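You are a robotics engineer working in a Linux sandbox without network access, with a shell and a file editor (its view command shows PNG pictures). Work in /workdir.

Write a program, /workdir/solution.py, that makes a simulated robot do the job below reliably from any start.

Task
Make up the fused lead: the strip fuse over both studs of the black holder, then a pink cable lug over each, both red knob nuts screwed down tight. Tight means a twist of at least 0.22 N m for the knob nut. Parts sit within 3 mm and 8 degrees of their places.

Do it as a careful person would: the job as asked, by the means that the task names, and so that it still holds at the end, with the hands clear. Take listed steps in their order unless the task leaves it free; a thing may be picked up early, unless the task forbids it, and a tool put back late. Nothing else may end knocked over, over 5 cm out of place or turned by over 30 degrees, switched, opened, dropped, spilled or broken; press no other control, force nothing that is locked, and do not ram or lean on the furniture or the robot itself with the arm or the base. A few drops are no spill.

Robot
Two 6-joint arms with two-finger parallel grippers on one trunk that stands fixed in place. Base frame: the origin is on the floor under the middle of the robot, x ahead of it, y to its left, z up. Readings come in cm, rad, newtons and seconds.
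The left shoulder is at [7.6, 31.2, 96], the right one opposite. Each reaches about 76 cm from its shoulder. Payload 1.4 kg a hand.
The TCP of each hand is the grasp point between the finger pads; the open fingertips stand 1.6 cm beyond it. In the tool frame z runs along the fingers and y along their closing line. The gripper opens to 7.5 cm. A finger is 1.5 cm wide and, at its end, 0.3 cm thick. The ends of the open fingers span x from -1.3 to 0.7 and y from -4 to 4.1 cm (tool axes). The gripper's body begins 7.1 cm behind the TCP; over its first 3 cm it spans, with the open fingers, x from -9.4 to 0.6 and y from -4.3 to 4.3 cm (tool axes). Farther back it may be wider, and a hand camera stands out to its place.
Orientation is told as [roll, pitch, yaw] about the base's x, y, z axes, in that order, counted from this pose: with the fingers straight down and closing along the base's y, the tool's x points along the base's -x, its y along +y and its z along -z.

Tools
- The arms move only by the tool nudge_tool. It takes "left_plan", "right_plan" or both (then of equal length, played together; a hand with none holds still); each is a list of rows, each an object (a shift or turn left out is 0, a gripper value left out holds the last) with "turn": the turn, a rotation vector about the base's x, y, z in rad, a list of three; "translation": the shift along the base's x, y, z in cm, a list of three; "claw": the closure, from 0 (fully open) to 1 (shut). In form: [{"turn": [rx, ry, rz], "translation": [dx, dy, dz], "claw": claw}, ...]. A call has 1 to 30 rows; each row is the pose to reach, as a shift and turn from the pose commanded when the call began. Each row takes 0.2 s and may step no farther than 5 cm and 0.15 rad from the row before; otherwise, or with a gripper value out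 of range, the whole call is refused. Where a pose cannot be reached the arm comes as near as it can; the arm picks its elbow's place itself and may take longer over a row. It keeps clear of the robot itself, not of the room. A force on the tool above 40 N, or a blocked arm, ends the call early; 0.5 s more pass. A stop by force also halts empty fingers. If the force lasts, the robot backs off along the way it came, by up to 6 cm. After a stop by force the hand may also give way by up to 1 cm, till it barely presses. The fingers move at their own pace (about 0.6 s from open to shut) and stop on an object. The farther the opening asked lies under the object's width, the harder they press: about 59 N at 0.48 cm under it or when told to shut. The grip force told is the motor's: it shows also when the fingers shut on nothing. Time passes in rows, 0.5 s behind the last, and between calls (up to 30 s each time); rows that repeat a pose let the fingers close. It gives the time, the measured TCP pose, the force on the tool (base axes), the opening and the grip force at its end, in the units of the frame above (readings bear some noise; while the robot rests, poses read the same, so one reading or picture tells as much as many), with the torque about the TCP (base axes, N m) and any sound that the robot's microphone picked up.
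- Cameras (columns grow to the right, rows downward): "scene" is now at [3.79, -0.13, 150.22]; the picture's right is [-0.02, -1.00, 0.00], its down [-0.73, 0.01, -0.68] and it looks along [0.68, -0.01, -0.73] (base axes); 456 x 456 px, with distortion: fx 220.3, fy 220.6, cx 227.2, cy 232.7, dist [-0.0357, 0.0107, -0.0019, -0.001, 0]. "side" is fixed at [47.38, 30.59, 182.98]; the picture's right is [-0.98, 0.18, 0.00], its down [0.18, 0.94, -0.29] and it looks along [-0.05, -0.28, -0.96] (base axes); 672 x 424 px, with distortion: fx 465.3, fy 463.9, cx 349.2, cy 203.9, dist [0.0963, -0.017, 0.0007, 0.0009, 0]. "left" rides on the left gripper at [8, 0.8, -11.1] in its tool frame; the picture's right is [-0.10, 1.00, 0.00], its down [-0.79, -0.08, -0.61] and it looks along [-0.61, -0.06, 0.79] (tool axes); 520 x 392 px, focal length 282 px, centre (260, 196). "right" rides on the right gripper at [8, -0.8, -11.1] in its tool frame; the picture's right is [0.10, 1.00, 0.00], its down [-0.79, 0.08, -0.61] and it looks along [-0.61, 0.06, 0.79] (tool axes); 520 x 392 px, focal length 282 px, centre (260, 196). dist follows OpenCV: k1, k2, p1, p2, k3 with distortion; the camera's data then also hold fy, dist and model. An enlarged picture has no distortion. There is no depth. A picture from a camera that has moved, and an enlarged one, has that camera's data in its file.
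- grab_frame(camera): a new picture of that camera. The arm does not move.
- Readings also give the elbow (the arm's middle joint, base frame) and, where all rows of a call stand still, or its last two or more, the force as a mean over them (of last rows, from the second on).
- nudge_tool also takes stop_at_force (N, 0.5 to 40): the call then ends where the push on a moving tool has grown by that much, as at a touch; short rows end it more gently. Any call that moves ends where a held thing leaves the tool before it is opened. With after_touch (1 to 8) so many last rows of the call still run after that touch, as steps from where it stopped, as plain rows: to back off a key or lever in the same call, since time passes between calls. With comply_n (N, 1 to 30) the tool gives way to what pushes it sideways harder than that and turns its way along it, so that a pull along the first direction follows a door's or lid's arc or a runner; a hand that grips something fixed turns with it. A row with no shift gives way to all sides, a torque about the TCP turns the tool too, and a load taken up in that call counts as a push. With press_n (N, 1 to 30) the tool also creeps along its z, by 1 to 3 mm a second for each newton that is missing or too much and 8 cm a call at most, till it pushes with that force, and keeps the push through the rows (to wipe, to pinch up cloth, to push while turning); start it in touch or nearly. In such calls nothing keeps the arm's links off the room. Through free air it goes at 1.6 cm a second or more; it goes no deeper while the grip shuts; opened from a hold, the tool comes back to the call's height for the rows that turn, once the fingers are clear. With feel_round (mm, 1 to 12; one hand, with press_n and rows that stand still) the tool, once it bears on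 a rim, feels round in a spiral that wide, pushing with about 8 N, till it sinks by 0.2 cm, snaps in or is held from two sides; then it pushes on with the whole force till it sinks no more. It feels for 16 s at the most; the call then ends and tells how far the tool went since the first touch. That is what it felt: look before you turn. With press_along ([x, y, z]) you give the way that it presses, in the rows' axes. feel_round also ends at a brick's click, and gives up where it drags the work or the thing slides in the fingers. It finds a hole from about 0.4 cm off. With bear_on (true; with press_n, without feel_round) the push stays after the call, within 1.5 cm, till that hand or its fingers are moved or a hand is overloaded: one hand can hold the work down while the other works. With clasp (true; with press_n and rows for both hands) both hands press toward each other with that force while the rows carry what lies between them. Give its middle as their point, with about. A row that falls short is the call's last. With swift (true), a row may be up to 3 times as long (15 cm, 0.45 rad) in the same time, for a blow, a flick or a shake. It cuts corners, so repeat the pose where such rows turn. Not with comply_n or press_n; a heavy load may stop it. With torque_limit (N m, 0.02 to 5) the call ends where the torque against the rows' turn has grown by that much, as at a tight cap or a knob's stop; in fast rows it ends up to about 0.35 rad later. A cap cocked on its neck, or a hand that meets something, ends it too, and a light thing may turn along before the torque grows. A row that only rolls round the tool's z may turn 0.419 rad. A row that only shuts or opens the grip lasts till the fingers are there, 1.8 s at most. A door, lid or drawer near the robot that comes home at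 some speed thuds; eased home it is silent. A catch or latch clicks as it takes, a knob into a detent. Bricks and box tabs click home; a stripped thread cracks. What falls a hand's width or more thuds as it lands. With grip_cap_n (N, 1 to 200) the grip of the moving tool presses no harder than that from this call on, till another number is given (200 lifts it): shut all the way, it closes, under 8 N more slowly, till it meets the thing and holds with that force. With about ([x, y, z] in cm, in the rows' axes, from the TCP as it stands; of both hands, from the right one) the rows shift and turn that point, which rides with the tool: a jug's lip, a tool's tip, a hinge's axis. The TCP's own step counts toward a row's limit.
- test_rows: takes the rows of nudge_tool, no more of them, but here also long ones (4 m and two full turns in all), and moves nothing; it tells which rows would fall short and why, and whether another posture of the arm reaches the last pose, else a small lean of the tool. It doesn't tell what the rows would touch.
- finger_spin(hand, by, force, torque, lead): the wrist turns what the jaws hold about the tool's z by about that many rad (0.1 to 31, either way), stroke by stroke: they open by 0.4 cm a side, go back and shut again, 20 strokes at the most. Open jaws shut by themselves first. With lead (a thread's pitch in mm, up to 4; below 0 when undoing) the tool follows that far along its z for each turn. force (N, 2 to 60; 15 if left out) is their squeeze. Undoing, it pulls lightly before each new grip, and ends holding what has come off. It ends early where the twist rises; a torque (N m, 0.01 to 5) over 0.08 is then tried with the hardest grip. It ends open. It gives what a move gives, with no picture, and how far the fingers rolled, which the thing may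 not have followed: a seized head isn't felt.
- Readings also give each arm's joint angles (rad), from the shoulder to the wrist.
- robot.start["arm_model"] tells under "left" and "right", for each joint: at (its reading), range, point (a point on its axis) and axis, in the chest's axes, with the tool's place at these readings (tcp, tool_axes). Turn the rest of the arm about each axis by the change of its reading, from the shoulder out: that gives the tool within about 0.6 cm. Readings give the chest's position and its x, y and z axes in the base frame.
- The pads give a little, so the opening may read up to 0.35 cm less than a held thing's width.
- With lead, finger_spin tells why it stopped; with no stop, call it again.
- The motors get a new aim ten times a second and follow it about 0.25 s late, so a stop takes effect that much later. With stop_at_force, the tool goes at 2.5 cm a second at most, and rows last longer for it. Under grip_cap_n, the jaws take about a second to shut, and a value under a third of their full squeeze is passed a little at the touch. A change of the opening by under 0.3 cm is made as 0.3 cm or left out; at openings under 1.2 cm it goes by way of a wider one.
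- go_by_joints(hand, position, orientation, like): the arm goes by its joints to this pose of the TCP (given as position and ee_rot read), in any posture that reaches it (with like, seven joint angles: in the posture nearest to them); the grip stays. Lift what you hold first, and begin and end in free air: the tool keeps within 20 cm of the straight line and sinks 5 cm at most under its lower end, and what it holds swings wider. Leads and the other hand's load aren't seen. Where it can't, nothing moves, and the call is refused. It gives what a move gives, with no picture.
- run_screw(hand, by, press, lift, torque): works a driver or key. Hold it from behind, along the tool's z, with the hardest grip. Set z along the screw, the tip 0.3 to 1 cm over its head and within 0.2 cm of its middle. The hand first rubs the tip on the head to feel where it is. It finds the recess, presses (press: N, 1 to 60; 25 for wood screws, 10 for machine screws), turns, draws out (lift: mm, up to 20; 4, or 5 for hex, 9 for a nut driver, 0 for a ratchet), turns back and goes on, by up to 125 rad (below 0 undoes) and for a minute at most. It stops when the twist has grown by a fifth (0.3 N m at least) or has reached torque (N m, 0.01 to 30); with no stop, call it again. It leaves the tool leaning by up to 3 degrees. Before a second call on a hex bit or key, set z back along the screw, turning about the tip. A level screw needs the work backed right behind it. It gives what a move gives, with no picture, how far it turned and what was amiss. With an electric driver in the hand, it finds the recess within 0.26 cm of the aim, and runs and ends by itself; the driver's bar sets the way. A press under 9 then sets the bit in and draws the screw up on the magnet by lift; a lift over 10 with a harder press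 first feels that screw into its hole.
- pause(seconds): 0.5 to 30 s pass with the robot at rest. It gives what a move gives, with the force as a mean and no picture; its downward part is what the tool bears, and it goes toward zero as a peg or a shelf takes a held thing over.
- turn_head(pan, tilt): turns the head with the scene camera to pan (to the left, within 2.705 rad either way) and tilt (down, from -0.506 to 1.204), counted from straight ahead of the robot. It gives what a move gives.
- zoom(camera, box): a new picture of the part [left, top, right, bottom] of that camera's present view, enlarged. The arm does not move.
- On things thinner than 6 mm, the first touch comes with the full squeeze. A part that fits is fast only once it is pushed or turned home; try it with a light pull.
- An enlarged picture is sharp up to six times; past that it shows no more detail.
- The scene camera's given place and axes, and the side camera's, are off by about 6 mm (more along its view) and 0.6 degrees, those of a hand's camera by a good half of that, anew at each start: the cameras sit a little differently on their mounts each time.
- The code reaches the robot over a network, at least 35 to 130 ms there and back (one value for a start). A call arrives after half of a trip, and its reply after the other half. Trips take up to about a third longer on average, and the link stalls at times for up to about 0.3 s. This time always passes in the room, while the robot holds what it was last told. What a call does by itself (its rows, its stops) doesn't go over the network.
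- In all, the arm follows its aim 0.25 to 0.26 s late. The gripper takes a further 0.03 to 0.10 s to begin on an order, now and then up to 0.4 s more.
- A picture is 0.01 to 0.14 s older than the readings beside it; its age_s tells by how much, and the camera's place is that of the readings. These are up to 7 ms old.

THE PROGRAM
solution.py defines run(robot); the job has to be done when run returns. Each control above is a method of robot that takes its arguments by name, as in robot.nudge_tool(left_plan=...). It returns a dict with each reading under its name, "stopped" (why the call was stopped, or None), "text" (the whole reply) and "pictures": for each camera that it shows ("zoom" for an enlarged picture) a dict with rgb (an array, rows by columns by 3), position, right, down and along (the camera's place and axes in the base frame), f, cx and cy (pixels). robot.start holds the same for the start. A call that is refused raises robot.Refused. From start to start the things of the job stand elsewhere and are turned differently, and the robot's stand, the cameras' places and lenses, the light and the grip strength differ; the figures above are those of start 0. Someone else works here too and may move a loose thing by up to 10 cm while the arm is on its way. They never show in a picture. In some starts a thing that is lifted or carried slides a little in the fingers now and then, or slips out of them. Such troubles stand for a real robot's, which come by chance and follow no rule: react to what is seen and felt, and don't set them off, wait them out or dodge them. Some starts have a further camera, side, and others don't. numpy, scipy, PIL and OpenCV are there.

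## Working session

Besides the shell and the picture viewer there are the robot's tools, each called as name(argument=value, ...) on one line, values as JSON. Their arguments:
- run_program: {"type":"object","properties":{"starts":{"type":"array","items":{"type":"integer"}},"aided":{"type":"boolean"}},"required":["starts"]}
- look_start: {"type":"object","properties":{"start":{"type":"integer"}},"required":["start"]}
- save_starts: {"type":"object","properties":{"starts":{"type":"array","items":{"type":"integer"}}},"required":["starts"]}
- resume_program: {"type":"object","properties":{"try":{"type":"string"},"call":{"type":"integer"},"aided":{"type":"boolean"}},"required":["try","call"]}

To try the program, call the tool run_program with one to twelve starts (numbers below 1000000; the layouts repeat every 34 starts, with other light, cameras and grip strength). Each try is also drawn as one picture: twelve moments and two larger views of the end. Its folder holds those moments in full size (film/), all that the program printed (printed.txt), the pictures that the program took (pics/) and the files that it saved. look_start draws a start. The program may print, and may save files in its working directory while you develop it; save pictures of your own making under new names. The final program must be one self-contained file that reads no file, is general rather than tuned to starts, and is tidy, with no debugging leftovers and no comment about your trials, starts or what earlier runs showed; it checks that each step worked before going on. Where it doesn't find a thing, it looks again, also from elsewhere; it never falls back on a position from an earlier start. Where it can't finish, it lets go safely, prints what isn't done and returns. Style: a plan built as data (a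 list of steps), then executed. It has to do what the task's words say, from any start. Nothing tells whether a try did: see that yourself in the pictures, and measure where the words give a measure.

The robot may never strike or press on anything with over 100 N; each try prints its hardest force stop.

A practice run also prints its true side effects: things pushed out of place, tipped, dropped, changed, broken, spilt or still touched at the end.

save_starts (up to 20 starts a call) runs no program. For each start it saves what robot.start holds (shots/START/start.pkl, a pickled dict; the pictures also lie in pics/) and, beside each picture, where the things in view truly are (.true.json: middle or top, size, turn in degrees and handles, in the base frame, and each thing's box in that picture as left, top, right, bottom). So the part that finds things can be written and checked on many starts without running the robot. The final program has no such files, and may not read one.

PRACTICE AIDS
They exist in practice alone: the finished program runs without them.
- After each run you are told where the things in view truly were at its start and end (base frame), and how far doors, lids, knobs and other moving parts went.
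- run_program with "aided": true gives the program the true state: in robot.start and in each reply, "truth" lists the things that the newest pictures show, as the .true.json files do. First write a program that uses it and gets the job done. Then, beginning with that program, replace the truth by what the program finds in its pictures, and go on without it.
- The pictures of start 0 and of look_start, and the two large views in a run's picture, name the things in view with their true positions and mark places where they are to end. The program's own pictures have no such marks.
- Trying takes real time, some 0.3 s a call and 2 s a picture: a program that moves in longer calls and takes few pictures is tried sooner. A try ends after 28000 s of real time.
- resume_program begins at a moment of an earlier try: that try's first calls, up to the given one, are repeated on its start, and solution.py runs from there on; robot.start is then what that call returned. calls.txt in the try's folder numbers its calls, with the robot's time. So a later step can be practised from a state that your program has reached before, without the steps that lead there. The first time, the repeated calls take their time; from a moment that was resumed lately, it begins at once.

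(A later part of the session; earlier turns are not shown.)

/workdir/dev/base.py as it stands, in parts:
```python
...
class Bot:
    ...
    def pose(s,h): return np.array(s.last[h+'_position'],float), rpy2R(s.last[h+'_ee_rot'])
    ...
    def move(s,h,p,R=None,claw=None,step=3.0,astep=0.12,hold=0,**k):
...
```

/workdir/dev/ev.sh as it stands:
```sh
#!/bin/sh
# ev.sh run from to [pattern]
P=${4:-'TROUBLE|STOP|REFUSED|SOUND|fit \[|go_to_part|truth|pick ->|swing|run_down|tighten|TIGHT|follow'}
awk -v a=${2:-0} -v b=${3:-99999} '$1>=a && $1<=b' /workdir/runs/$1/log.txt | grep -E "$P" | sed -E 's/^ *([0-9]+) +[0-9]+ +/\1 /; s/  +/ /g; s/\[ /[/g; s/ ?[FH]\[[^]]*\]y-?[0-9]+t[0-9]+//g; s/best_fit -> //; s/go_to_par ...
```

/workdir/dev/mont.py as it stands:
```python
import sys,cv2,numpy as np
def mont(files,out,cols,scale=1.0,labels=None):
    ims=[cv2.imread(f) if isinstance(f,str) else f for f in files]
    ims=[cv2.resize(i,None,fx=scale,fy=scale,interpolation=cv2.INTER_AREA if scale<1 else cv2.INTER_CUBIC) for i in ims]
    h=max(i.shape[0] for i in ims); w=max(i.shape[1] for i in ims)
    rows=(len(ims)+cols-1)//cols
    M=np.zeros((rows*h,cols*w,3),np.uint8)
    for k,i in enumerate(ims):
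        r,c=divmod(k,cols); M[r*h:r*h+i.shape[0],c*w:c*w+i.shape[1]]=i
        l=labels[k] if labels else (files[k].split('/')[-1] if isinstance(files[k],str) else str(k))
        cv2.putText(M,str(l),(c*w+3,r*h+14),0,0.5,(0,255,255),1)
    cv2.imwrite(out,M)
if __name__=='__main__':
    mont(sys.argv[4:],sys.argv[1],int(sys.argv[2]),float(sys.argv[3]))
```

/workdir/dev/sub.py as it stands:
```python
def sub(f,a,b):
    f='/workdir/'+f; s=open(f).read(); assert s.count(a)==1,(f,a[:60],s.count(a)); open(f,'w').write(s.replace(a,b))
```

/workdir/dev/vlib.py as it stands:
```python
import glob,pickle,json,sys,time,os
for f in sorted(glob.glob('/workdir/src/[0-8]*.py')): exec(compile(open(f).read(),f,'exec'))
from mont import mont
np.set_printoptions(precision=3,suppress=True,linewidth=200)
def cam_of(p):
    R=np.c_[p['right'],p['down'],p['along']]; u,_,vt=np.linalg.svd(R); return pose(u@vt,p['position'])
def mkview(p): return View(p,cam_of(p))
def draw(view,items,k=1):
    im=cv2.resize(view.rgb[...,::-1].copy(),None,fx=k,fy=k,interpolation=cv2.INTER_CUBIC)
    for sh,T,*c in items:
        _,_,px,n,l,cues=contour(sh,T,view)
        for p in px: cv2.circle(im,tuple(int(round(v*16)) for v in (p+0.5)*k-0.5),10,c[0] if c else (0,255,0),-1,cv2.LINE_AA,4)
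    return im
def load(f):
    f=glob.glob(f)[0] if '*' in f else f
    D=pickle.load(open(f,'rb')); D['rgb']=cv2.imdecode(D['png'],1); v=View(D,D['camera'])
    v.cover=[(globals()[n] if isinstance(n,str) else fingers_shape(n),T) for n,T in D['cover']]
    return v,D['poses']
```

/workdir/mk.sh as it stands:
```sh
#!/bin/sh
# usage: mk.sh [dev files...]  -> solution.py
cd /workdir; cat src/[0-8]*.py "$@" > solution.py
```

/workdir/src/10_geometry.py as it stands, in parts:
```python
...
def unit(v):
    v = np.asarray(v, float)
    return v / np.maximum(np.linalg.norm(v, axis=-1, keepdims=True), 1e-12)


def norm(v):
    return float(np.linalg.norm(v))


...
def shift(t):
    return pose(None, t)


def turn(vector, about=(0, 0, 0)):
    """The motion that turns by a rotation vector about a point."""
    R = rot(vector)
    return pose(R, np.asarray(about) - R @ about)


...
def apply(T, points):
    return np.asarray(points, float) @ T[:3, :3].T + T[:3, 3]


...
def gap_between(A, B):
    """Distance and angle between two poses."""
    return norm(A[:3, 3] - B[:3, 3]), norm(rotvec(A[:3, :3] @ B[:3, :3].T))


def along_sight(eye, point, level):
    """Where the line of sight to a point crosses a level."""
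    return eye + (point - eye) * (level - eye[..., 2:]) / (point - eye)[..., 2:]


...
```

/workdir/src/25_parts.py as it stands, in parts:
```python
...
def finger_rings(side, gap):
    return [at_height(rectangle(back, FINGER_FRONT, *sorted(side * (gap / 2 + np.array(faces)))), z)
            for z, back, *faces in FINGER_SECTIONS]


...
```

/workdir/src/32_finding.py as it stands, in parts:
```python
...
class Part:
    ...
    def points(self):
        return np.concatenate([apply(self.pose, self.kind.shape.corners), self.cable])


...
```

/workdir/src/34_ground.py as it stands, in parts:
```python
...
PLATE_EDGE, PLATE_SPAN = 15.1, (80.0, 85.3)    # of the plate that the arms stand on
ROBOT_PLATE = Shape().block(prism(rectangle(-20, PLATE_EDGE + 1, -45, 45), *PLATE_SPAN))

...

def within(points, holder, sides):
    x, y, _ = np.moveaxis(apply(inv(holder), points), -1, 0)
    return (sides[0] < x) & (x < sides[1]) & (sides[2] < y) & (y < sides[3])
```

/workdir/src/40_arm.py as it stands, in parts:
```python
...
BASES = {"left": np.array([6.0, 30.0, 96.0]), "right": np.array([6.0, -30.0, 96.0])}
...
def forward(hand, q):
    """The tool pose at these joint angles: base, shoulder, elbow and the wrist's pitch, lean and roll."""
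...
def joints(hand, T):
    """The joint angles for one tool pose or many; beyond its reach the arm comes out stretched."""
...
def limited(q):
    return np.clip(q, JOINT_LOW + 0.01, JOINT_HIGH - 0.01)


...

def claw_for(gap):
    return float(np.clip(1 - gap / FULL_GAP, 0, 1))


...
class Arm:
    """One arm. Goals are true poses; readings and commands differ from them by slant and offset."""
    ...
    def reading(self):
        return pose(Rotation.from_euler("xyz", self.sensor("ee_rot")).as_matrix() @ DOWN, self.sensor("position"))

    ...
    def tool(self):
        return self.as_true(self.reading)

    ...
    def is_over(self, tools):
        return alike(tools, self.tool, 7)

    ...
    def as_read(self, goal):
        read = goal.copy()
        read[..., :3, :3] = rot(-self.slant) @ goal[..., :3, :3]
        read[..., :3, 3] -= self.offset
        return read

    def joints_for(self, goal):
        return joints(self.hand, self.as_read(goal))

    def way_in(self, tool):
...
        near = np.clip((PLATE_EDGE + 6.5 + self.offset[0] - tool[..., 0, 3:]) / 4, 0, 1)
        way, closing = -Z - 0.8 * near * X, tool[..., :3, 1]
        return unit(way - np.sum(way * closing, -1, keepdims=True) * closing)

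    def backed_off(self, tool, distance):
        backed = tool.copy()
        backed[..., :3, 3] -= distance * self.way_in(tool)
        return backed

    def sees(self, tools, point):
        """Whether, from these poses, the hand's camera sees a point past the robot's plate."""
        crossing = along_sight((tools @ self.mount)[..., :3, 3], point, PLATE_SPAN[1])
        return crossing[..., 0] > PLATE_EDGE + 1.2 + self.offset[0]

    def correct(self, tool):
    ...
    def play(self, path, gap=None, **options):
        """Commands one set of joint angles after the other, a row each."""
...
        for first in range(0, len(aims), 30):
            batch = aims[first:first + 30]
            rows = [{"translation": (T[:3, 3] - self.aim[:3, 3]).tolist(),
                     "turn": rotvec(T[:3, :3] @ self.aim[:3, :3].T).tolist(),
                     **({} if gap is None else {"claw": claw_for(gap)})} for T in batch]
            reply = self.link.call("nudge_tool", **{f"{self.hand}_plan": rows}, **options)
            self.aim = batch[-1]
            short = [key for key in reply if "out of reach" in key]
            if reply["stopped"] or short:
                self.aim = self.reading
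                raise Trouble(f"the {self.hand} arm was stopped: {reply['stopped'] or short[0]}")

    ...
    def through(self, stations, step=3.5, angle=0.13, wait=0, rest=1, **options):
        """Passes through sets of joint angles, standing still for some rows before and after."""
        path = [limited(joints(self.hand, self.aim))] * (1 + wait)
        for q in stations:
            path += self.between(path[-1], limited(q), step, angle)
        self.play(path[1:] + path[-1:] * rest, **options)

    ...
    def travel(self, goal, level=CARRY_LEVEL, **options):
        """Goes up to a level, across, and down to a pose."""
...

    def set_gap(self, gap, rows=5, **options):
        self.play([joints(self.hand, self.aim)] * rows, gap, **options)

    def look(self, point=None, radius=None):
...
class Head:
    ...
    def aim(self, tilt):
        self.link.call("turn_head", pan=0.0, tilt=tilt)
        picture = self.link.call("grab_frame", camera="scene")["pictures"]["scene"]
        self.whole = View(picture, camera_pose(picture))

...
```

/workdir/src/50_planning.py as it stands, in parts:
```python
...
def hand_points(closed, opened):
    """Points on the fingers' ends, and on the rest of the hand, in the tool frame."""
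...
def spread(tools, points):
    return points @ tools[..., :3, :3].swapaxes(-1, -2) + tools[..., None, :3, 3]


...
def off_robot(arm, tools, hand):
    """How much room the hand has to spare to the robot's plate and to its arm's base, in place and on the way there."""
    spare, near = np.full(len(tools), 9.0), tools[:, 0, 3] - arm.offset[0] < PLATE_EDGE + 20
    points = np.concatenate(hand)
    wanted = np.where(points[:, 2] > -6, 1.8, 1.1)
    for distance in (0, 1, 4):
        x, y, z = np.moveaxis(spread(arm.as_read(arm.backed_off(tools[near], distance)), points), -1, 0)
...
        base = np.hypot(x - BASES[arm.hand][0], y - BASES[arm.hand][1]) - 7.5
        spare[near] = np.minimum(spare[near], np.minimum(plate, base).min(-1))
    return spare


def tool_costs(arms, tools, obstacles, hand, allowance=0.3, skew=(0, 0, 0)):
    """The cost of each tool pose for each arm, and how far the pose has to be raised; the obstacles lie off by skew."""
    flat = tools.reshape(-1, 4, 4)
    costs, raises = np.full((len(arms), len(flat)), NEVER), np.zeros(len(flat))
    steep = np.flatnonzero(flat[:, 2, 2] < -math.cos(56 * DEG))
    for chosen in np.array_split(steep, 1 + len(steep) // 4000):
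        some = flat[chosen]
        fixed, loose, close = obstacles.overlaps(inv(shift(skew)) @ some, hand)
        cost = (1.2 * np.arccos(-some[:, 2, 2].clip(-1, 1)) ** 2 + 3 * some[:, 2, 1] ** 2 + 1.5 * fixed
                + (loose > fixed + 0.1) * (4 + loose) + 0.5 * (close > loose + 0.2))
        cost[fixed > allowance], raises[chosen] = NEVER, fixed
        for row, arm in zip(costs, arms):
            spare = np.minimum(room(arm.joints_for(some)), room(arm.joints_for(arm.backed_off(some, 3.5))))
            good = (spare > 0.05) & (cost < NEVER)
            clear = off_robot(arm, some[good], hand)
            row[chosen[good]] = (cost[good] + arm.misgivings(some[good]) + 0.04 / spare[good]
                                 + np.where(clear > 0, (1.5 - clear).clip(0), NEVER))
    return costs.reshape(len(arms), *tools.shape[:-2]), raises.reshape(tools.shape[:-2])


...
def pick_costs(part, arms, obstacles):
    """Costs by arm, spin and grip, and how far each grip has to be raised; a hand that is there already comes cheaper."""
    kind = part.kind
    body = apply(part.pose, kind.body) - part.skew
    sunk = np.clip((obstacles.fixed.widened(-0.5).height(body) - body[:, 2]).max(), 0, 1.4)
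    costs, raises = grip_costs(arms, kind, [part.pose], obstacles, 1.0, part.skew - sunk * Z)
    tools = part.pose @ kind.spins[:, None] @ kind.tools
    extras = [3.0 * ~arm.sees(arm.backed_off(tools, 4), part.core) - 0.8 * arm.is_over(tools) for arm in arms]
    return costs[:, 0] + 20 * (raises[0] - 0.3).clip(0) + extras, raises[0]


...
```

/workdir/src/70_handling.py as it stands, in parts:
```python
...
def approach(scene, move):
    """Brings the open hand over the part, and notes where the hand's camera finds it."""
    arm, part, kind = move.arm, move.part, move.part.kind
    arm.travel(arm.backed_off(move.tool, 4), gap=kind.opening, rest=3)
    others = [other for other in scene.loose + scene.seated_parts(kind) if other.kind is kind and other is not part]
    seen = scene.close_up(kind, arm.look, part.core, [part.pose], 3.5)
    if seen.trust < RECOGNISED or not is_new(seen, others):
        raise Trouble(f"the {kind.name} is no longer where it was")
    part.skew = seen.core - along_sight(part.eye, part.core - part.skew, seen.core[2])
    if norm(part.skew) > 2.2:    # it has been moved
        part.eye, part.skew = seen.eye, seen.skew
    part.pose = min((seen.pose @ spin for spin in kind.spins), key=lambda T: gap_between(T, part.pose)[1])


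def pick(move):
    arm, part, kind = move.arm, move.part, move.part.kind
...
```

```bash
cd /workdir
python3 - <<'E'
import sys; sys.path.insert(0,'dev')
from sub import sub
sub('src/40_arm.py','''        path = [limited(joints(self.hand, self.aim))] * (1 + wait)
''','''        if options.get("gap") and self.holds and gap_between(self.aim, self.reading)[1] > 0.04:
            self.through([joints(self.hand, pose(self.reading[:3, :3], self.aim[:3, 3]))])    # unwinds before it lets go
        path = [limited(joints(self.hand, self.aim))] * (1 + wait)
''')
sub('src/40_arm.py','''        self.play([joints(self.hand, self.aim)] * rows, gap, **options)
''','''        self.through([], wait=rows, rest=0, gap=gap, **options)
''')
sub('src/40_arm.py','def set_gap(self, gap, rows=5, **options)','def set_gap(self, gap, rows=2, **options)')
E
sed -i -E 's/set_gap\((.*), 2\)/set_gap(\1)/; s/set_gap\((.*), 2, grip_cap_n/set_gap(\1, grip_cap_n/' src/*.py; grep -n "set_gap" src/*.py; W=170 dev/ev.sh 031_start156 115 215 'go_to_part|pick ->|TROUBLE|reach_for'; grep "calibrate ->" runs/031_start1{56,46}/log.txt | cut -c1-130;  W=150 dev/ev.sh 031_start146 215 560 'go_to_part|pick ->|TROUBLE|reach_for|nut \[ ?1[0-9]\.|approach ->'
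```

```text
src/40_arm.py:279:    def set_gap(self, gap, rows=2, **options):
src/70_handling.py:48:        self.arm.set_gap(self.arm.gap + 1.0)
src/70_handling.py:83:    arm.set_gap(0, 3, grip_cap_n=200)
src/75_screwing.py:73:            self.arm.set_gap(NUTS.opening, grip_cap_n=200)
src/75_screwing.py:148:        arm.set_gap(2 * CABLE_RADIUS + 0.3)
src/75_screwing.py:155:    arm.set_gap(3.0)
src/80_job.py:173:                    arm.set_gap(max(arm.gap, min(arm.gap + 1.3, NUTS.opening)), grip_cap_n=200)
125 lug left from [20.1 -5.1 81.5] lean2 side1 x-78cam FIT [34.7 2.0 83.6] lean0 side0 x-140cam c0.8
133 TROUBLE in settle : the left arm was stopped: left hand out of reach, approached as far as the arm can
149 lug left from [20.1 -5.0 81.5] lean12 side0 x-77cam FIT [34.9 2.1 83.6] lean10 side0 x-140cam c2.6
157 TROUBLE in settle : the left arm was stopped: left hand out of reach, approached as far as the arm can
175 lug left from [20.1 -5.3 81.7] lean9 side2 x-77body FIT [34.5 1.9 83.6] lean10 side-0 x-140body c2.4
183 TROUBLE in settle : the left arm was stopped: left hand out of reach, approached as far as the arm can
203 lug right from [19.8 -5.0 81.0] lean23 side11 x98cam REST [29.0 10.5 81.5] lean23 side12 x56cam c3.1
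213 reach_for -> short 0.29
214 pick -> gap 1.1 f 50.9
runs/031_start156/log.txt:  13     21   calibrate -> slant[-0.49  1.39 -1.19] off[-0.34  0.24  0.06] mount[  8.5    0.85 -11.28]
runs/031_start156/log.txt:  18     36   calibrate -> slant[-1.19  0.93 -0.62] off[-0.06 -0.34 -0.15] mount[  7.94  -0.67 -11.25]
runs/031_start146/log.txt:  13     21   calibrate -> slant[1.99 1.2  1.31] off[ 0.57  0.94 -0.02] mount[  7.65   0.55 -10.47]
runs/031_start146/log.txt:  18     36   calibrate -> slant[-3.05  4.56  2.27] off[ 0.91 -1.24 -0.28] mount[  8.04  -0.93 -10.48]
225 approach -> skew [0.1 -0.1 0. ]
225 nut left from [30.0 12.3 82.4] lean9 side-1 x-87cam FIT [37.6 0.4 85.9] lean9 side0 x-20cam c-0.5
233 reach_for -> short -0.02
234 pick -> gap 2.6 f 60.7
289 d102 nut [18.7 -12.3 79.1] y-83 t84 tr0.7 ERR[-0.2 -1.9 -0.0] true y95 t90
293 d103 nut [18.7 -10.4 79.1] y-85 t86 tr0.9 ERR[-0.2 -0.0 -0.0] true y95 t90
293 approach -> skew [-0.0 1.9 0. ]
293 nut left from [18.8 -10.4 80.4] lean22 side1 x6body REST [29.8 19.5 81.9] lean18 side0 x-90body c7.8
299 d104 nut [18.7 -10.4 79.2] y-85 t88 tr0.8 ERR[-0.2 -0.1 0.0] true y95 t90
305 reach_for -> short 1.19
305 TROUBLE in pick : the fingers do not go round the nut
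331 d111 nut [18.8 -12.2 79.1] y-83 t83 tr0.7 ERR[-0.1 -1.9 -0.0] true y95 t90
334 d112 nut [18.4 -10.3 78.8 ] y-85 t86 tr0.8 ERR[-0.5 0.0 -0.4] true y95 t90
334 approach -> skew [-0.4 1.8 0. ]
334 nut right from [18.5 -10.3 80.0] lean22 side0 x5body REST [30.7 -20.2 81.9 ] lean18 side0 x-60body c7.9
345 reach_for -> short 0.77
346 pick -> gap 0.0 f 46.5
346 TROUBLE in fit : the right hand does not hold the nut
371 d119 nut [18.3 -12.2 78.4] y-89 t78 tr0.8 ERR[-0.3 -1.8 -0.5] true y91 t85
375 d120 nut [18.5 -10.8 78.8 ] y-89 t85 tr0.3 ERR[-0.1 -0.2 -0.3] true y91 t85
375 TROUBLE in approach : the nut is no longer where it was
401 d127 nut [18.3 -12.2 78.5] y-89 t78 tr0.8 ERR[-0.3 -1.8 -0.5] true y90 t85
404 d128 nut [18.0 -10.3 78.4] y-89 t84 tr0.7 ERR[-0.6 0.2 -0.7 ] true y90 t85
404 approach -> skew [-0.3 1.9 0. ]
404 nut right from [18.0 -10.0 80.0] lean19 side-13 x0body REST [30.5 -20.2 82.3] lean31 side-30 x-95body c14.6
413 TROUBLE in settle : the right arm was stopped: right hand out of reach, approached as far as the arm can
438 d135 nut [18.3 -12.3 78.5] y-89 t78 tr0.8 ERR[-0.3 -1.8 -0.5 ] true y90 t86
441 d136 nut [18.4 -10.6 78.8] y-91 t83 tr0.8 ERR[-0.2 -0.0 -0.3 ] true y90 t86
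441 approach -> skew [0.0 1.8 0. ]
445 d137 nut [18.6 -10.8 78.9] y-90 t84 tr0.6 ERR[-0.0 -0.3 -0.2] true y90 t86
445 approach -> skew [0.2 1.6 0. ]
449 d138 nut [18.5 -10.3 79.0] y-91 t87 tr0.6 ERR[-0.1 0.2 -0.2] true y90 t86
449 approach -> skew [0. 0. 0.]
449 nut right from [18.2 -10.7 80.4] lean19 side18 x-0body REST [30.5 -11.8 82.0] lean0 side0 x-60body c11.1
456 TROUBLE in settle : the right arm was stopped: right hand out of reach, approached as far as the arm can
481 d145 nut [18.3 -12.3 78.6] y-89 t79 tr0.8 ERR[-0.3 -1.8 -0.4] true y90 t87
485 d146 nut [17.6 -10.9 78.6] y-90 t83 tr0.2 ERR[-1.0 -0.3 -0.5] true y90 t87
485 TROUBLE in approach : the nut is no longer where it was
511 d153 nut [18.3 -12.3 78.6 ] y-89 t80 tr0.8 ERR[-0.3 -1.8 -0.4] true y90 t88
515 d154 nut [18.7 -10.8 78.9] y-90 t86 tr0.3 ERR[0.0 -0.2 -0.3 ] true y90 t88
515 TROUBLE in approach : the nut is no longer where it was
541 d161 nut [18.4 -12.3 78.7 ] y-89 t82 tr0.7 ERR[-0.2 -1.8 -0.4] true y89 t88
544 d162 nut [18.3 -10.5 79.1] y-87 t81 tr0.6 ERR[-0.3 -0.0 0.0] true y89 t88
544 approach -> skew [-0.1 2.0 0. ]
548 d163 nut [18.4 -10.5 79.0] y-90 t85 tr0.9 ERR[-0.2 0. -0.1] true y89 t89
548 approach -> skew [-0.0 1.9 0. ]
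548 nut left from [18.6 -10.6 80.4] lean23 side4 x2body REST [29.8 19.5 82.1] lean18 side0 x-90body c9.3
557 TROUBLE in settle : the left arm was stopped: left hand out of reach, approached as far as the arm can
```

```bash
cd /workdir/dev && ls ../runs/031_start156/ckpt_1* ../runs/031_start146/ckpt_2*; cat > y5.py <<'E'
from vlib import *
import types
m=sys.modules['devmod']=types.ModuleType('devmod'); m.__dict__.update({k:v for k,v in globals().items() if isinstance(v,type)})
class U(pickle.Unpickler):
    def persistent_load(s,k): return globals().get(k)
def ck(run,n): return U(open(f'/workdir/runs/{run}/ckpt_{n}.pkl','rb')).load()
E
cat > y6.py <<'E'
from y5 import *
fs=sorted(int(f.split('_')[-1][:-4]) for f in glob.glob('/workdir/runs/031_start156/ckpt_1??.pkl'))
for n in fs[:3]:
    job=ck('031_start156',n); a=job.scene.arms[0]; print(n,a.offset,np.degrees(a.slant),a.lag)
    T=pose(rot(-78*DEG*Z)@DOWN,(20.0,-5.1,81.5)); P=np.concatenate(hand_points(1.05,2.45))
    def dist(T):
        x,y,z=apply(T,P).T; d=np.hypot((x-15.1).clip(0),z-z.clip(80,85.3)); return d.min().round(2),P[d.argmin()]
    w=a.joints_for(T); way=a.way_in(T); ru=a.joints_for(shift(-1.8*way)@T)-w
    sides=np.where(np.abs(ru)>FRICTION/3,-np.sign(ru),-1); C=forward('left',w+sides*FRICTION+a.lag)
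    print(dist(a.as_read(T)),dist(C),C[:3,3]-a.as_read(T)[:3,3],sides)
E
python3 y6.py
```

```text
../runs/031_start156/ckpt_139.pkl
../runs/031_start156/ckpt_163.pkl
../runs/031_start156/ckpt_189.pkl
139 [-0.176  0.344  0.042] [-2.43  -1.597  0.081] [0. 0. 0. 0. 0. 0.]
(np.float64(1.93), array([ 0.56 , -3.625, -4.9  ])) (np.float64(1.09), array([ 0.56 , -3.625, -4.9  ])) [-0.553  0.346 -1.251] [-1.  1.  1. -1. -1. -1.]
163 [-0.176  0.344  0.042] [-2.43  -1.597  0.081] [0. 0. 0. 0. 0. 0.]
(np.float64(1.93), array([ 0.56 , -3.625, -4.9  ])) (np.float64(1.09), array([ 0.56 , -3.625, -4.9  ])) [-0.553  0.346 -1.251] [-1.  1.  1. -1. -1. -1.]
189 [-0.176  0.344  0.042] [-2.43  -1.597  0.081] [0. 0. 0. 0. 0. 0.]
(np.float64(1.93), array([ 0.56 , -3.625, -4.9  ])) (np.float64(1.09), array([ 0.56 , -3.625, -4.9  ])) [-0.553  0.346 -1.251] [-1.  1.  1. -1. -1. -1.]ls: cannot access '../runs/031_start146/ckpt_2*': No such file or directory
```

```bash
cd /workdir && awk '$1>=293 && $1<=346' runs/031_start146/log.txt | grep -E "settle|reach_for|truth" | cut -c1-200; python3 dev/mont.py /tmp/m.png 3 0.8 runs/031_start146/d10[34]*.jpg runs/031_start146/d112*.jpg runs/031_start146/d120*.jpg runs/031_start146/d128*.jpg runs/031_start146/d154*.jpg
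```

```text
 298    510     settle -> left miss [ 0.07 -0.01  0.13] 0.2
 303    516     settle -> left miss [ 0.57 -0.22  1.04] 1.2
 305    520     settle -> left miss [0.05 0.2  0.11] 0.2
 305    520     reach_for -> short 1.19
 317    533   truth F[37.5,-3.1,82.2]y-90t0 L[36.2,1.3,82.5]y137t16 L[39.0,-7.1,82.4]y-39t16 N[17.5,-10.8,79.3]y95t90 N[37.5,0.0,84.1]y165t0
 339    598     settle -> right miss [0.09 0.14 0.05] 0.2
 343    604     settle -> right miss [0.5  0.22 0.59] 0.8
 345    608     settle -> right miss [ 0.    0.02 -0.  ] 0.2
 345    608     reach_for -> short 0.77
```

View /tmp/m.png

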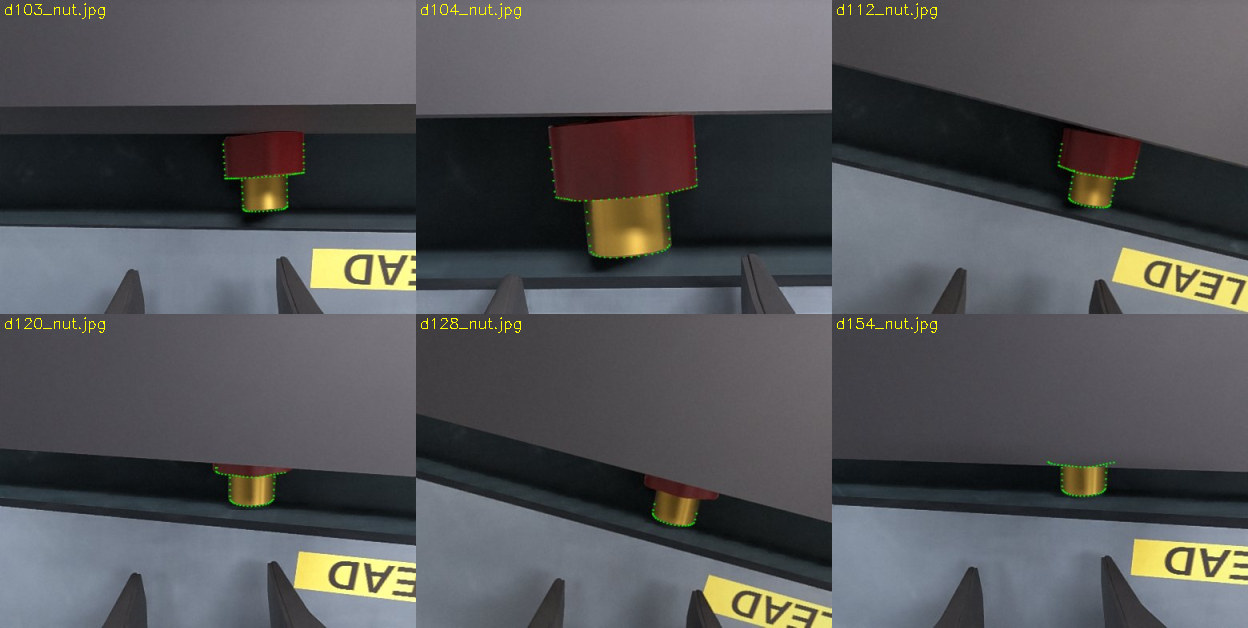

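```bash
cd /workdir && python3 - <<'E'
import sys; sys.path.insert(0,'dev')
from sub import sub
sub('src/34_ground.py','''def within(''','''def off_plate(points):
    """How far points are from the robot's plate."""
    x, _, z = np.moveaxis(points, -1, 0)
    return np.hypot((x - PLATE_EDGE).clip(0), z - z.clip(*PLATE_SPAN))


def within(''')
sub('src/40_arm.py','''    def way_in(self, tool):
        """The way down that keeps what lies between the jaws between them; it slants in toward the robot's plate."""
        near = np.clip((PLATE_EDGE + 6.5 + self.offset[0] - tool[..., 0, 3:]) / 4, 0, 1)
        way, closing = -Z - 0.8 * near * X, tool[..., :3, 1]
        return unit(way - np.sum(way * closing, -1, keepdims=True) * closing)

    def backed_off(self, tool, distance):
        backed = tool.copy()
        backed[..., :3, 3] -= distance * self.way_in(tool)
        return backed

    def sees(self, tools, point):
        """Whether, from these poses, the hand's camera sees a point past the robot's plate."""
        crossing = along_sight((tools @ self.mount)[..., :3, 3], point, PLATE_SPAN[1])
        return crossing[..., 0] > PLATE_EDGE + 1.2 + self.offset[0]
''','''    def sees(self, tool, point):
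        """Whether, from this pose, the hand's camera sees a point past the robot's plate."""
        return along_sight((tool @ self.mount)[:3, 3], point, PLATE_SPAN[1])[0] > PLATE_EDGE + 2 + self.offset[0]
''')
sub('src/40_arm.py','''def claw_for(''','''def way_in(tool):
    """The way down that keeps what lies between the jaws between them."""
    closing = tool[..., :3, 1]
    return unit(closing[..., 2:] * closing - Z)


def backed_off(tool, distance):
    backed = tool.copy()
    backed[..., :3, 3] -= distance * way_in(tool)
    return backed


def claw_for(''')
sub('src/40_arm.py','''        """Commands one set of joint angles after the other, a row each."""
        aims = [forward(self.hand, limited(q)) for q in path]
''','''        """Commands one set of joint angles after the other, a row each, with the fingers kept off the robot's plate."""
        fingers = np.array([finger_rings(side, max(self.gap, gap or 0)) for side in (-1, 1)])
        aims = [forward(self.hand, limited(q)) for q in path]
        aims = [shift(max(0.0, PLATE_MARGIN - off_plate(apply(T, fingers)).min()) * X) @ T for T in aims]
''')
sub('src/34_ground.py','''ROBOT_PLATE =''','''PLATE_MARGIN = 1.6                       # how near to it the robot lets its fingers come
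ROBOT_PLATE =''')
sub('src/50_planning.py','''    wanted = np.where(points[:, 2] > -6, 1.8, 1.1)
    for distance in (0, 1, 4):
        x, y, z = np.moveaxis(spread(arm.as_read(arm.backed_off(tools[near], distance)), points), -1, 0)
        plate = np.hypot((x - PLATE_EDGE).clip(0), z - z.clip(*PLATE_SPAN)) - wanted
        base = np.hypot(x - BASES[arm.hand][0], y - BASES[arm.hand][1]) - 7.5
        spare[near] = np.minimum(spare[near], np.minimum(plate, base).min(-1))
''','''    wanted = PLATE_MARGIN + np.where(points[:, 2] > -6, 0.2, -0.3)
    for distance in (0, 2, 4):
        at = spread(arm.as_read(backed_off(tools[near], distance)), points)
        off_base = np.linalg.norm((at - BASES[arm.hand])[..., :2], axis=-1) - 7.5
        spare[near] = np.minimum(spare[near], np.minimum(off_plate(at) - wanted, off_base).min(-1))
''')
sub('src/50_planning.py','''    tools = part.pose @ kind.spins[:, None] @ kind.tools
    extras = [3.0 * ~arm.sees(arm.backed_off(tools, 4), part.core) - 0.8 * arm.is_over(tools) for arm in arms]
    return costs[:, 0] + 20 * (raises[0] - 0.3).clip(0) + extras, raises[0]
''','''    there = np.array([arm.is_over(part.pose @ kind.spins[:, None] @ kind.tools) for arm in arms])
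    return costs[:, 0] + 20 * (raises[0] - 0.3).clip(0) - 0.8 * there, raises[0]
''')
sub('src/50_planning.py','np.where(clear > 0, (1.5 - clear).clip(0), NEVER))','np.where(clear > -0.3, 1.5 * (1.5 - clear).clip(0) ** 2, NEVER))')
sub('src/70_handling.py','''    arm.travel(arm.backed_off(move.tool, 4), gap=kind.opening, rest=3)
''','''    peeks = [turn(a * DEG * Y, part.core) @ backed_off(move.tool, 4) for a in range(0, 41, 5)]
    arm.travel(next((T for T in peeks if arm.sees(T, part.core)), peeks[-1]), gap=kind.opening, rest=3)
''')
sub('src/70_handling.py','''    part.pose = min((seen.pose @ spin for spin in kind.spins), key=lambda T: gap_between(T, part.pose)[1])
''','''    part.pose = min((seen.pose @ spin for spin in kind.spins), key=lambda T: gap_between(T, part.pose)[1])
    if not arm.is_over(peeks[0]):
        arm.travel(shift(Z) @ peeks[0], level=0)
''')
E
sed -i -E 's/(self\.arm|arm|self)\.(backed_off|way_in)\(/\2(/g' src/*.py; grep -n "backed_off\|way_in" src/*.py | cut -c1-170; ./mk.sh && python3 dev/names.py; timeout 500 python3 dev/t5.py 69 73 74 78 82 | cut -c1-170
```

```text
src/40_arm.py:59:def way_in(tool):
src/40_arm.py:65:def backed_off(tool, distance):
src/40_arm.py:67:    backed[..., :3, 3] -= distance * way_in(tool)
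src/40_arm.py:243:        self.slide(shift(-distance * way_in(self.aimed)), 0.9, **options)
src/40_arm.py:273:        way, lag = way_in(goal), self.lag
src/50_planning.py:48:        at = spread(arm.as_read(backed_off(tools[near], distance)), points)
src/50_planning.py:66:            spare = np.minimum(room(arm.joints_for(some)), room(arm.joints_for(backed_off(some, 3.5))))
src/70_handling.py:52:        self.carry(backed_off(tool, 4))
src/70_handling.py:53:        self.arm.settle(shift(-0.1 * Z) @ tool, way_in(tool), tries=1)
src/70_handling.py:60:    peeks = [turn(a * DEG * Y, part.core) @ backed_off(move.tool, 4) for a in range(0, 41, 5)]
src/70_handling.py:76:    arm.travel(backed_off(move.tool, 4), level=0)
src/70_handling.py:77:    arm.settle(backed_off(move.tool, 1.8), way_in(move.tool), tries=2)
src/75_screwing.py:143:        arm.travel(backed_off(path[0], 4), gap=3.0, rest=3)
unused globals: ['BUSH_CORE', 'run']
unused methods: []
long lines: 0 of 2045
== 69 [43. -8.]
  lug 1 | lug [40. 14.] t2 left lean12/side-12/body/room0.53 -> FIT y40 tilt0 lean12/side-12/cam/room0.50 c0.8 0.8s
  lug -1 | lug [47.  5.] t3 left lean9/side9/body/room0.46 -> FIT y-155 tilt0 lean12/side12/body/room0.32 c0.9 0.0s
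  nut 1 | nut [52. 19.] t88 left lean12/side5/cam/room0.50 -> [35. 12.] tilt90 lean9/side-0/cam/room0.57 c6.8 1.9s
  nut 1 | nut [35. 12.] t90 left lean36/side-0/body/room0.60 -> [35. -8.] tilt0 lean54/side-0/cam/room0.89 c4.0 2.0s
  nut -1 | nut [22. -8.] t90 right lean16/side16/body/room0.68 -> [ 35. -20.] tilt90 lean0/side0/body/room0.83 c6.9 0.9s
  nut -1 | nut [ 35. -20.] t90 right lean36/side-0/body/room0.66 -> [35. -8.] tilt0 lean54/side0/cam/room0.58 c4.0 0.9s
  screw 1 right lean8
  screw -1 right lean8
== 73 [42. -8.]
  lug 1 | lug [34. -5.] t4 right lean12/side3/cam/room0.79 -> FIT y40 tilt0 lean10/side0/cam/room0.44 c0.4 0.6s
  lug -1 | lug [ 23. -15.] t36 right lean3/side0/body/room0.49 -> [ 34. -20.] tilt38 lean2/side2/body/room0.78 c3.8 0.8s
  lug -1 | lug [ 33. -20.] t0 right lean0/side-0/cam/room0.86 -> FIT y-40 tilt0 lean0/side0/body/room0.50 c0.6 0.0s
  screw 1 right lean8
  screw -1 right lean4
== 74 [38. -8.]
  fuse 0 | lug [ 22. -13.] t6 right lean6/side-1/body/room0.82 -> [ 30. -20.] tilt0 lean0/side0/body/room0.78 c2.6 0.8s
  lug 1 | lug [ 30. -20.] t0 right lean0/side0/body/room0.78 -> FIT y139 tilt0 lean0/side-0/body/room0.49 c0.5 0.1s
  lug -1 | lug [44.  3.] t1 right lean11/side1/cam/room0.20 -> FIT y-41 tilt0 lean10/side0/cam/room0.72 c0.9 0.0s
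  screw 1 left lean12
  screw -1 right lean4
== 78 [38. -3.]
  lug 1 | lug [29. -4.] t4 right lean4/side-1/body/room0.69 -> FIT y139 tilt0 lean0/side-0/body/room0.53 c0.6 0.1s
  lug -1 | lug [43. 11.] t3 right lean22/side-9/cam/room0.30 -> FIT y-41 tilt0 lean23/side-12/cam/room0.37 c1.8 0.0s
  nut -1 | nut [ 17. -11.] t90 left lean0/side0/body/room0.61 -> [30. 21.] tilt90 lean0/side0/body/room0.81 c7.5 1.0s
  nut -1 | nut [30. 21.] t90 left lean45/side-0/body/room0.67 -> [ 30. -19.] tilt0 lean45/side0/cam/room1.32 c3.9 0.9s
  screw 1 left lean8
  screw -1 right lean4
== 82 [38. -3.]
  lug 1 | lug [20. -4.] t1 right lean15/side13/cam/room0.84 -> FIT y10 tilt0 lean16/side12/cam/room0.78 c3.0 1.5s
  lug -1 | lug [48. 22.] t122 left lean14/side-14/body/room0.46 -> [30.  9.] tilt110 lean2/side-2/cam/room0.77 c11.8 0.7s
  lug -1 | lug [30.  9.] t110 left lean28/side-26/body/room0.31 -> [30.  9.] tilt38 lean47/side46/body/room0.56 c8.3 0.7s
  lug -1 | lug [30.  9.] t0 right lean0/side0/cam/room0.47 -> FIT y-40 tilt0 lean0/side0/cam/room0.58 c0.6 0.0s
  screw 1 right lean8
  screw -1 right lean4
```

```bash
cd /workdir && python3 - <<'E'
import sys; sys.path.insert(0,'dev')
from sub import sub
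sub('src/70_handling.py','''    if not arm.is_over(peeks[0]):
        arm.travel(shift(Z) @ peeks[0], level=0)
''','''    if not arm.sees(peeks[0], part.core):
        arm.travel(peeks[0], level=0)
''')
E
for s in 165 137 139 156 157 164 162; do echo == $s; grep -B3 -A1 "STOP.*held thing" runs/031_start$s/log.txt | sed -E "s/  +/ /g" | grep -v '^--' | grep -v best_fit | cut -c1-110; done
```

```text
== 165
 224 357 settle -> right miss [0.04 0.19 0.05] 0.3
 224 357 reach_for -> short 0.05
 225 358 pick -> gap 1.16 f 52.7
 226 361 STOP nudge_tool stopped in row 8 (right hand): the held thing left the tool; the commanded pose is no
 226 361 TROUBLE in fit : the right arm was stopped: stopped in row 8 (right hand): the held thing left the to
== 137
 198 323 settle -> left miss [-0.05 -0.04 0.04] 0.2
 198 323 reach_for -> short 0.05
 199 324 pick -> gap 2.64 f 55.0
 200 327 STOP nudge_tool stopped in row 8 (left hand): the held thing left the tool; the commanded pose is now
 200 327 TROUBLE in fit : the left arm was stopped: stopped in row 8 (left hand): the held thing left the tool
== 139
 145 242 measure -> gap 1.16 slip [-0.06 0.06 -0.2 ] [-0.47 0.44 -0.1 ]
 145 242 put_on 
 146 245 STOP nudge_tool stopped in row 9 (left hand): the held thing left the tool; the commanded pose is now
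 146 245 SOUND ['heard: thud']
 285 463 measure -> gap 2.6 slip [-0. -0.04 -0.01] [-0.17 0.1 -0.02]
 285 463 lay_down 
 286 465 STOP nudge_tool stopped in row 7 (right hand): the held thing left the tool; the commanded pose is no
 286 465 SOUND ['heard: thud']
== 156
 242 403 settle -> left miss [0.06 0. 0.12] 0.3
 242 403 reach_for -> short 0.12
 243 405 pick -> gap 1.17 f 51.4
 244 407 STOP nudge_tool stopped in row 8 (left hand): the held thing left the tool; the commanded pose is now
 244 407 TROUBLE in fit : the left arm was stopped: stopped in row 8 (left hand): the held thing left the tool
== 157
 99 164 measure -> gap 1.16 slip [ 0.02 -0.01 -0.08] [ 0.21 -0.45 -0.33]
 99 164 lay_down 
 100 166 STOP nudge_tool stopped in row 4 (right hand): the held thing left the tool; the commanded pose is no
 100 166 TROUBLE in lay_down : the right arm was stopped: stopped in row 4 (right hand): the held thing left t
 153 255 settle -> right miss [0.14 0.11 0.1 ] 0.3
 153 255 reach_for -> short 0.10
 154 256 pick -> gap 1.15 f 50.1
 155 259 STOP nudge_tool stopped in row 8 (right hand): the held thing left the tool; the commanded pose is no
 155 259 TROUBLE in fit : the right arm was stopped: stopped in row 8 (right hand): the held thing left the to
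== 164
 158 257 settle -> right miss [ 0.01 -0. 0.03] 0.6
 158 257 reach_for -> short 0.03
 159 259 pick -> gap 1.18 f 52.6
 160 261 STOP nudge_tool stopped in row 8 (right hand): the held thing left the tool; the commanded pose is no
 160 261 TROUBLE in fit : the right arm was stopped: stopped in row 8 (right hand): the held thing left the to
== 162
 437 861 stroke -> gap2.7 tw 0.09 0.09 0.11 0.13 n35.00 drift[ 0.02 -0.11 0.05]
 442 873 stroke -> gap2.56 tw 0.06 0.08 0.10 0.11 n36.00 drift[ 0.1 -0.15 0.03]
 447 885 stroke -> gap2.62 tw 0.09 0.12 0.25 0.06 n37.00 drift[ 0.14 -0.17 0.05]
 452 897 STOP nudge_tool stopped in row 5 (left hand): the held thing left the tool; the commanded pose is now
 452 897 TROUBLE in follow : the left arm was stopped: stopped in row 5 (left hand): the held thing left the t
```

```bash
cd /workdir && W=130 dev/ev.sh 031_start137 88 104 'settle|holder|lug \['; echo; W=170 dev/ev.sh 031_start157 60 800 'go_to_part|TROUBLE|off_seat|check_seat|truth' | awk '!/truth/ || ($0!=p){print} {if(/truth/){sub(/^[0-9]+/,""); p=$0}}' | cut -c1-140 | head -60
```

```text
89 settle -> left miss [0.0 -0.0 -0.0] 0.3
90 find_holder -> d030 m0.5 shown74 d[0.8 -0.1 0.6] [0.3 0.4 -0.0]
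90 d031 lug [41.6 -4.6 84.2] y41 t1 tr0.7 ERR[0.1 0.1 -0.3] true y41 t1
96 settle -> left miss [0.1 -0.0 0.0] 0.2
97 find_holder -> d032 m0.3 shown60 d[0.5 0.2 -0.7] [3.8 1.0 0.0]
97 d033 lug [42.0 -4.7 84.4 ] y41 t4 tr0.7 ERR[-0.1 0.3 0.1] true y40 t1
103 settle -> left miss [-0.1 0.2 -1.2] 1.0
104 find_holder -> d034 m0.5 shown65 d[-0.0 0.0 0.4] [-3.3 -2.4 -0.6]
104 d035 lug [42.5 -4.7 82.4] y42 t5 tr0.7 ERR[0.1 0.0 -0.2] true y41 t4

71 off_seat -> [0.0 -0.0 0.6]
75 check_seat fuse 0
76 off_seat -> [0.0 -0.0 0.1]
76 truth L[44.5,10.4,80.0]y-175t0 L[44.8,-5.3,80.0]y-141t0 N[51.6,12.5,80.6]y171t0 N[57.3,9.7,80.6]y142t0
76 check_seat -> ok
84 truth L[44.5,10.4,80.0]y-175t0 L[44.8,-5.3,80.0]y-141t0 N[51.6,12.5,80.6]y171t0 N[57.3,9.7,80.6]y142t0
86 lug right from [43.9 -5.7 81.2] lean11 side-1 x39cam REST [37.8 -27.9 81.3] lean10 side0 x-90cam c2.4
100 TROUBLE in lay_down : the right arm was stopped: stopped in row 4 (right hand): the held thing left the tool; the commanded pose is now 
110 truth L[44.5,10.4,80.0]y-175t0 L[44.7,-5.6,80.0]y-142t0 N[51.6,12.5,80.6]y171t0 N[57.3,9.7,80.6]y142t0
112 lug left from [42.0 11.4 80.8] lean1 side0 x6cam REST [37.5 3.8 81.2] lean0 side-0 x-90cam c2.6
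140 truth L[38.6,2.1,80.0]y90t0 L[44.7,-5.6,80.0]y-142t0 N[51.6,12.5,80.6]y171t0 N[57.3,9.7,80.6]y142t0
143 lug right from [39.1 3.9 81.1] lean31 side-2 x90cam FIT [53.5 -7.4 83.6] lean30 side-0 x41cam c0.4
155 TROUBLE in fit : the right arm was stopped: stopped in row 8 (right hand): the held thing left the tool; the commanded pose is now the m
168 truth L[37.8,1.2,80.0]y89t0 L[44.7,-5.6,80.0]y-142t0 N[51.6,12.5,80.6]y171t0 N[57.3,9.7,80.6]y142t0
171 lug right from [38.1 3.3 81.4] lean16 side-12 x91cam FIT [52.8 -6.3 83.6] lean16 side-12 x63cam c2.7
227 off_seat -> [-0.2 -0. 1.1]
265 off_seat -> [0.1 -0.1 1.2 ]
310 off_seat -> [-0.3 0.2 1.3]
348 off_seat -> [0.1 -0.3 1.2]
376 off_seat -> [0.2 -0.0 1.2]
405 off_seat -> [-0.2 0.1 1.2]
406 TROUBLE in put_on : the lug does not go over the stud
425 truth L[38.6,1.1,80.0]y90t0 L[44.7,-5.6,80.0]y-142t0 N[51.6,12.5,80.6]y171t0 N[57.3,9.7,80.6]y142t0
428 lug right from [38.3 3.4 80.4] lean33 side10 x84cam FIT [53.9 -8.1 83.6] lean32 side12 x19cam c3.7
461 off_seat -> [0.2 0.1 0.9]
465 check_seat lug 1
466 off_seat -> [-0.0 0.0 0.1]
466 truth L[54.1,-9.3,82.5]y24t7 L[44.7,-5.6,80.0]y-142t0 N[51.6,12.5,80.6]y171t0 N[57.3,9.7,80.6]y142t0
466 check_seat -> ok
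474 truth L[54.1,-9.3,82.5]y24t7 L[44.7,-5.6,80.0]y-142t0 N[51.6,12.5,80.6]y171t0 N[57.3,9.7,80.6]y142t0
476 lug right from [42.7 -5.7 80.9] lean31 side-0 x38cam REST [43.3 -11.5 81.2] lean30 side-0 x-60cam c4.2
501 truth L[54.1,-9.3,82.5]y24t7 L[45.1,-13.6,80.0]y118t0 N[51.6,12.5,80.6]y171t0 N[57.3,9.7,80.6]y142t0
504 lug right from [43.5 -11.0 81.3] lean23 side2 x120cam FIT [53.7 -16.7 83.6] lean20 side-0 x-39cam c0.4
538 off_seat -> [0.1 -0.0 1.0]
554 off_seat -> [0.2 -0.0 1.0]
569 off_seat -> [-0.2 0.3 1.3]
587 off_seat -> [0.1 -0.1 1.2]
607 off_seat -> [0.1 -0.1 1.1]
627 off_seat -> [-0.3 -0.0 1.3]
628 TROUBLE in put_on : the lug does not go over the stud
649 truth L[54.1,-9.3,82.4]y24t7 L[44.5,-14.0,80.0]y117t0 N[51.6,12.5,80.6]y171t0 N[57.3,9.7,80.6]y142t0
652 lug right from [43.8 -11.4 81.0] lean41 side-5 x122cam FIT [53.4 -16.4 83.5] lean40 side-0 x-39cam c1.7
689 off_seat -> [0.1 -0.1 0.4]
693 check_seat lug -1
694 off_seat -> [0.0 -0.0 0.3 ]
694 truth L[54.1,-9.3,82.4]y24t7 L[54.0,-17.2,82.4]y-40t16 N[51.6,12.5,80.6]y171t0 N[57.3,9.7,80.6]y142t0
694 check_seat -> ok
703 truth L[54.1,-9.3,82.4]y24t7 L[54.0,-17.2,82.4]y-40t16 N[51.6,12.5,80.6]y171t0 N[57.3,9.7,80.6]y142t0
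705 nut left from [50.2 13.5 82.3] lean0 side0 x82cam REST [37.5 3.8 82.3] lean0 side-0 x60cam c2.5
733 truth L[54.1,-9.3,82.4]y24t7 L[54.0,-17.2,82.4]y-40t16 N[38.9,3.2,80.6]y150t0 N[57.3,9.7,80.6]y142t0
736 nut right from [38.5 3.9 82.3] lean30 side-2 x30cam FIT [51.4 -9.4 85.8] lean27 side0 x61cam c0.3
766 off_seat -> [-0.0 -0.0 -0.1]
772 truth L[54.1,-9.3,82.4]y24t7 L[54.0,-17.2,82.4]y-40t16 N[52.5,-10.0,84.1]y115t0 N[57.3,9.7,80.6]y142t0
779 truth L[54.1,-9.3,82.4]y24t7 L[54.0,-17.2,82.4]y-40t16 N[52.5,-10.0,84.1]y115t0 N[57.3,9.7,80.6]y142t0
782 nut left from [55.7 11.1 82.1] lean28 side2 x-7cam REST [37.3 -3.7 82.2] lean27 side0 x-60cam c3.5
```

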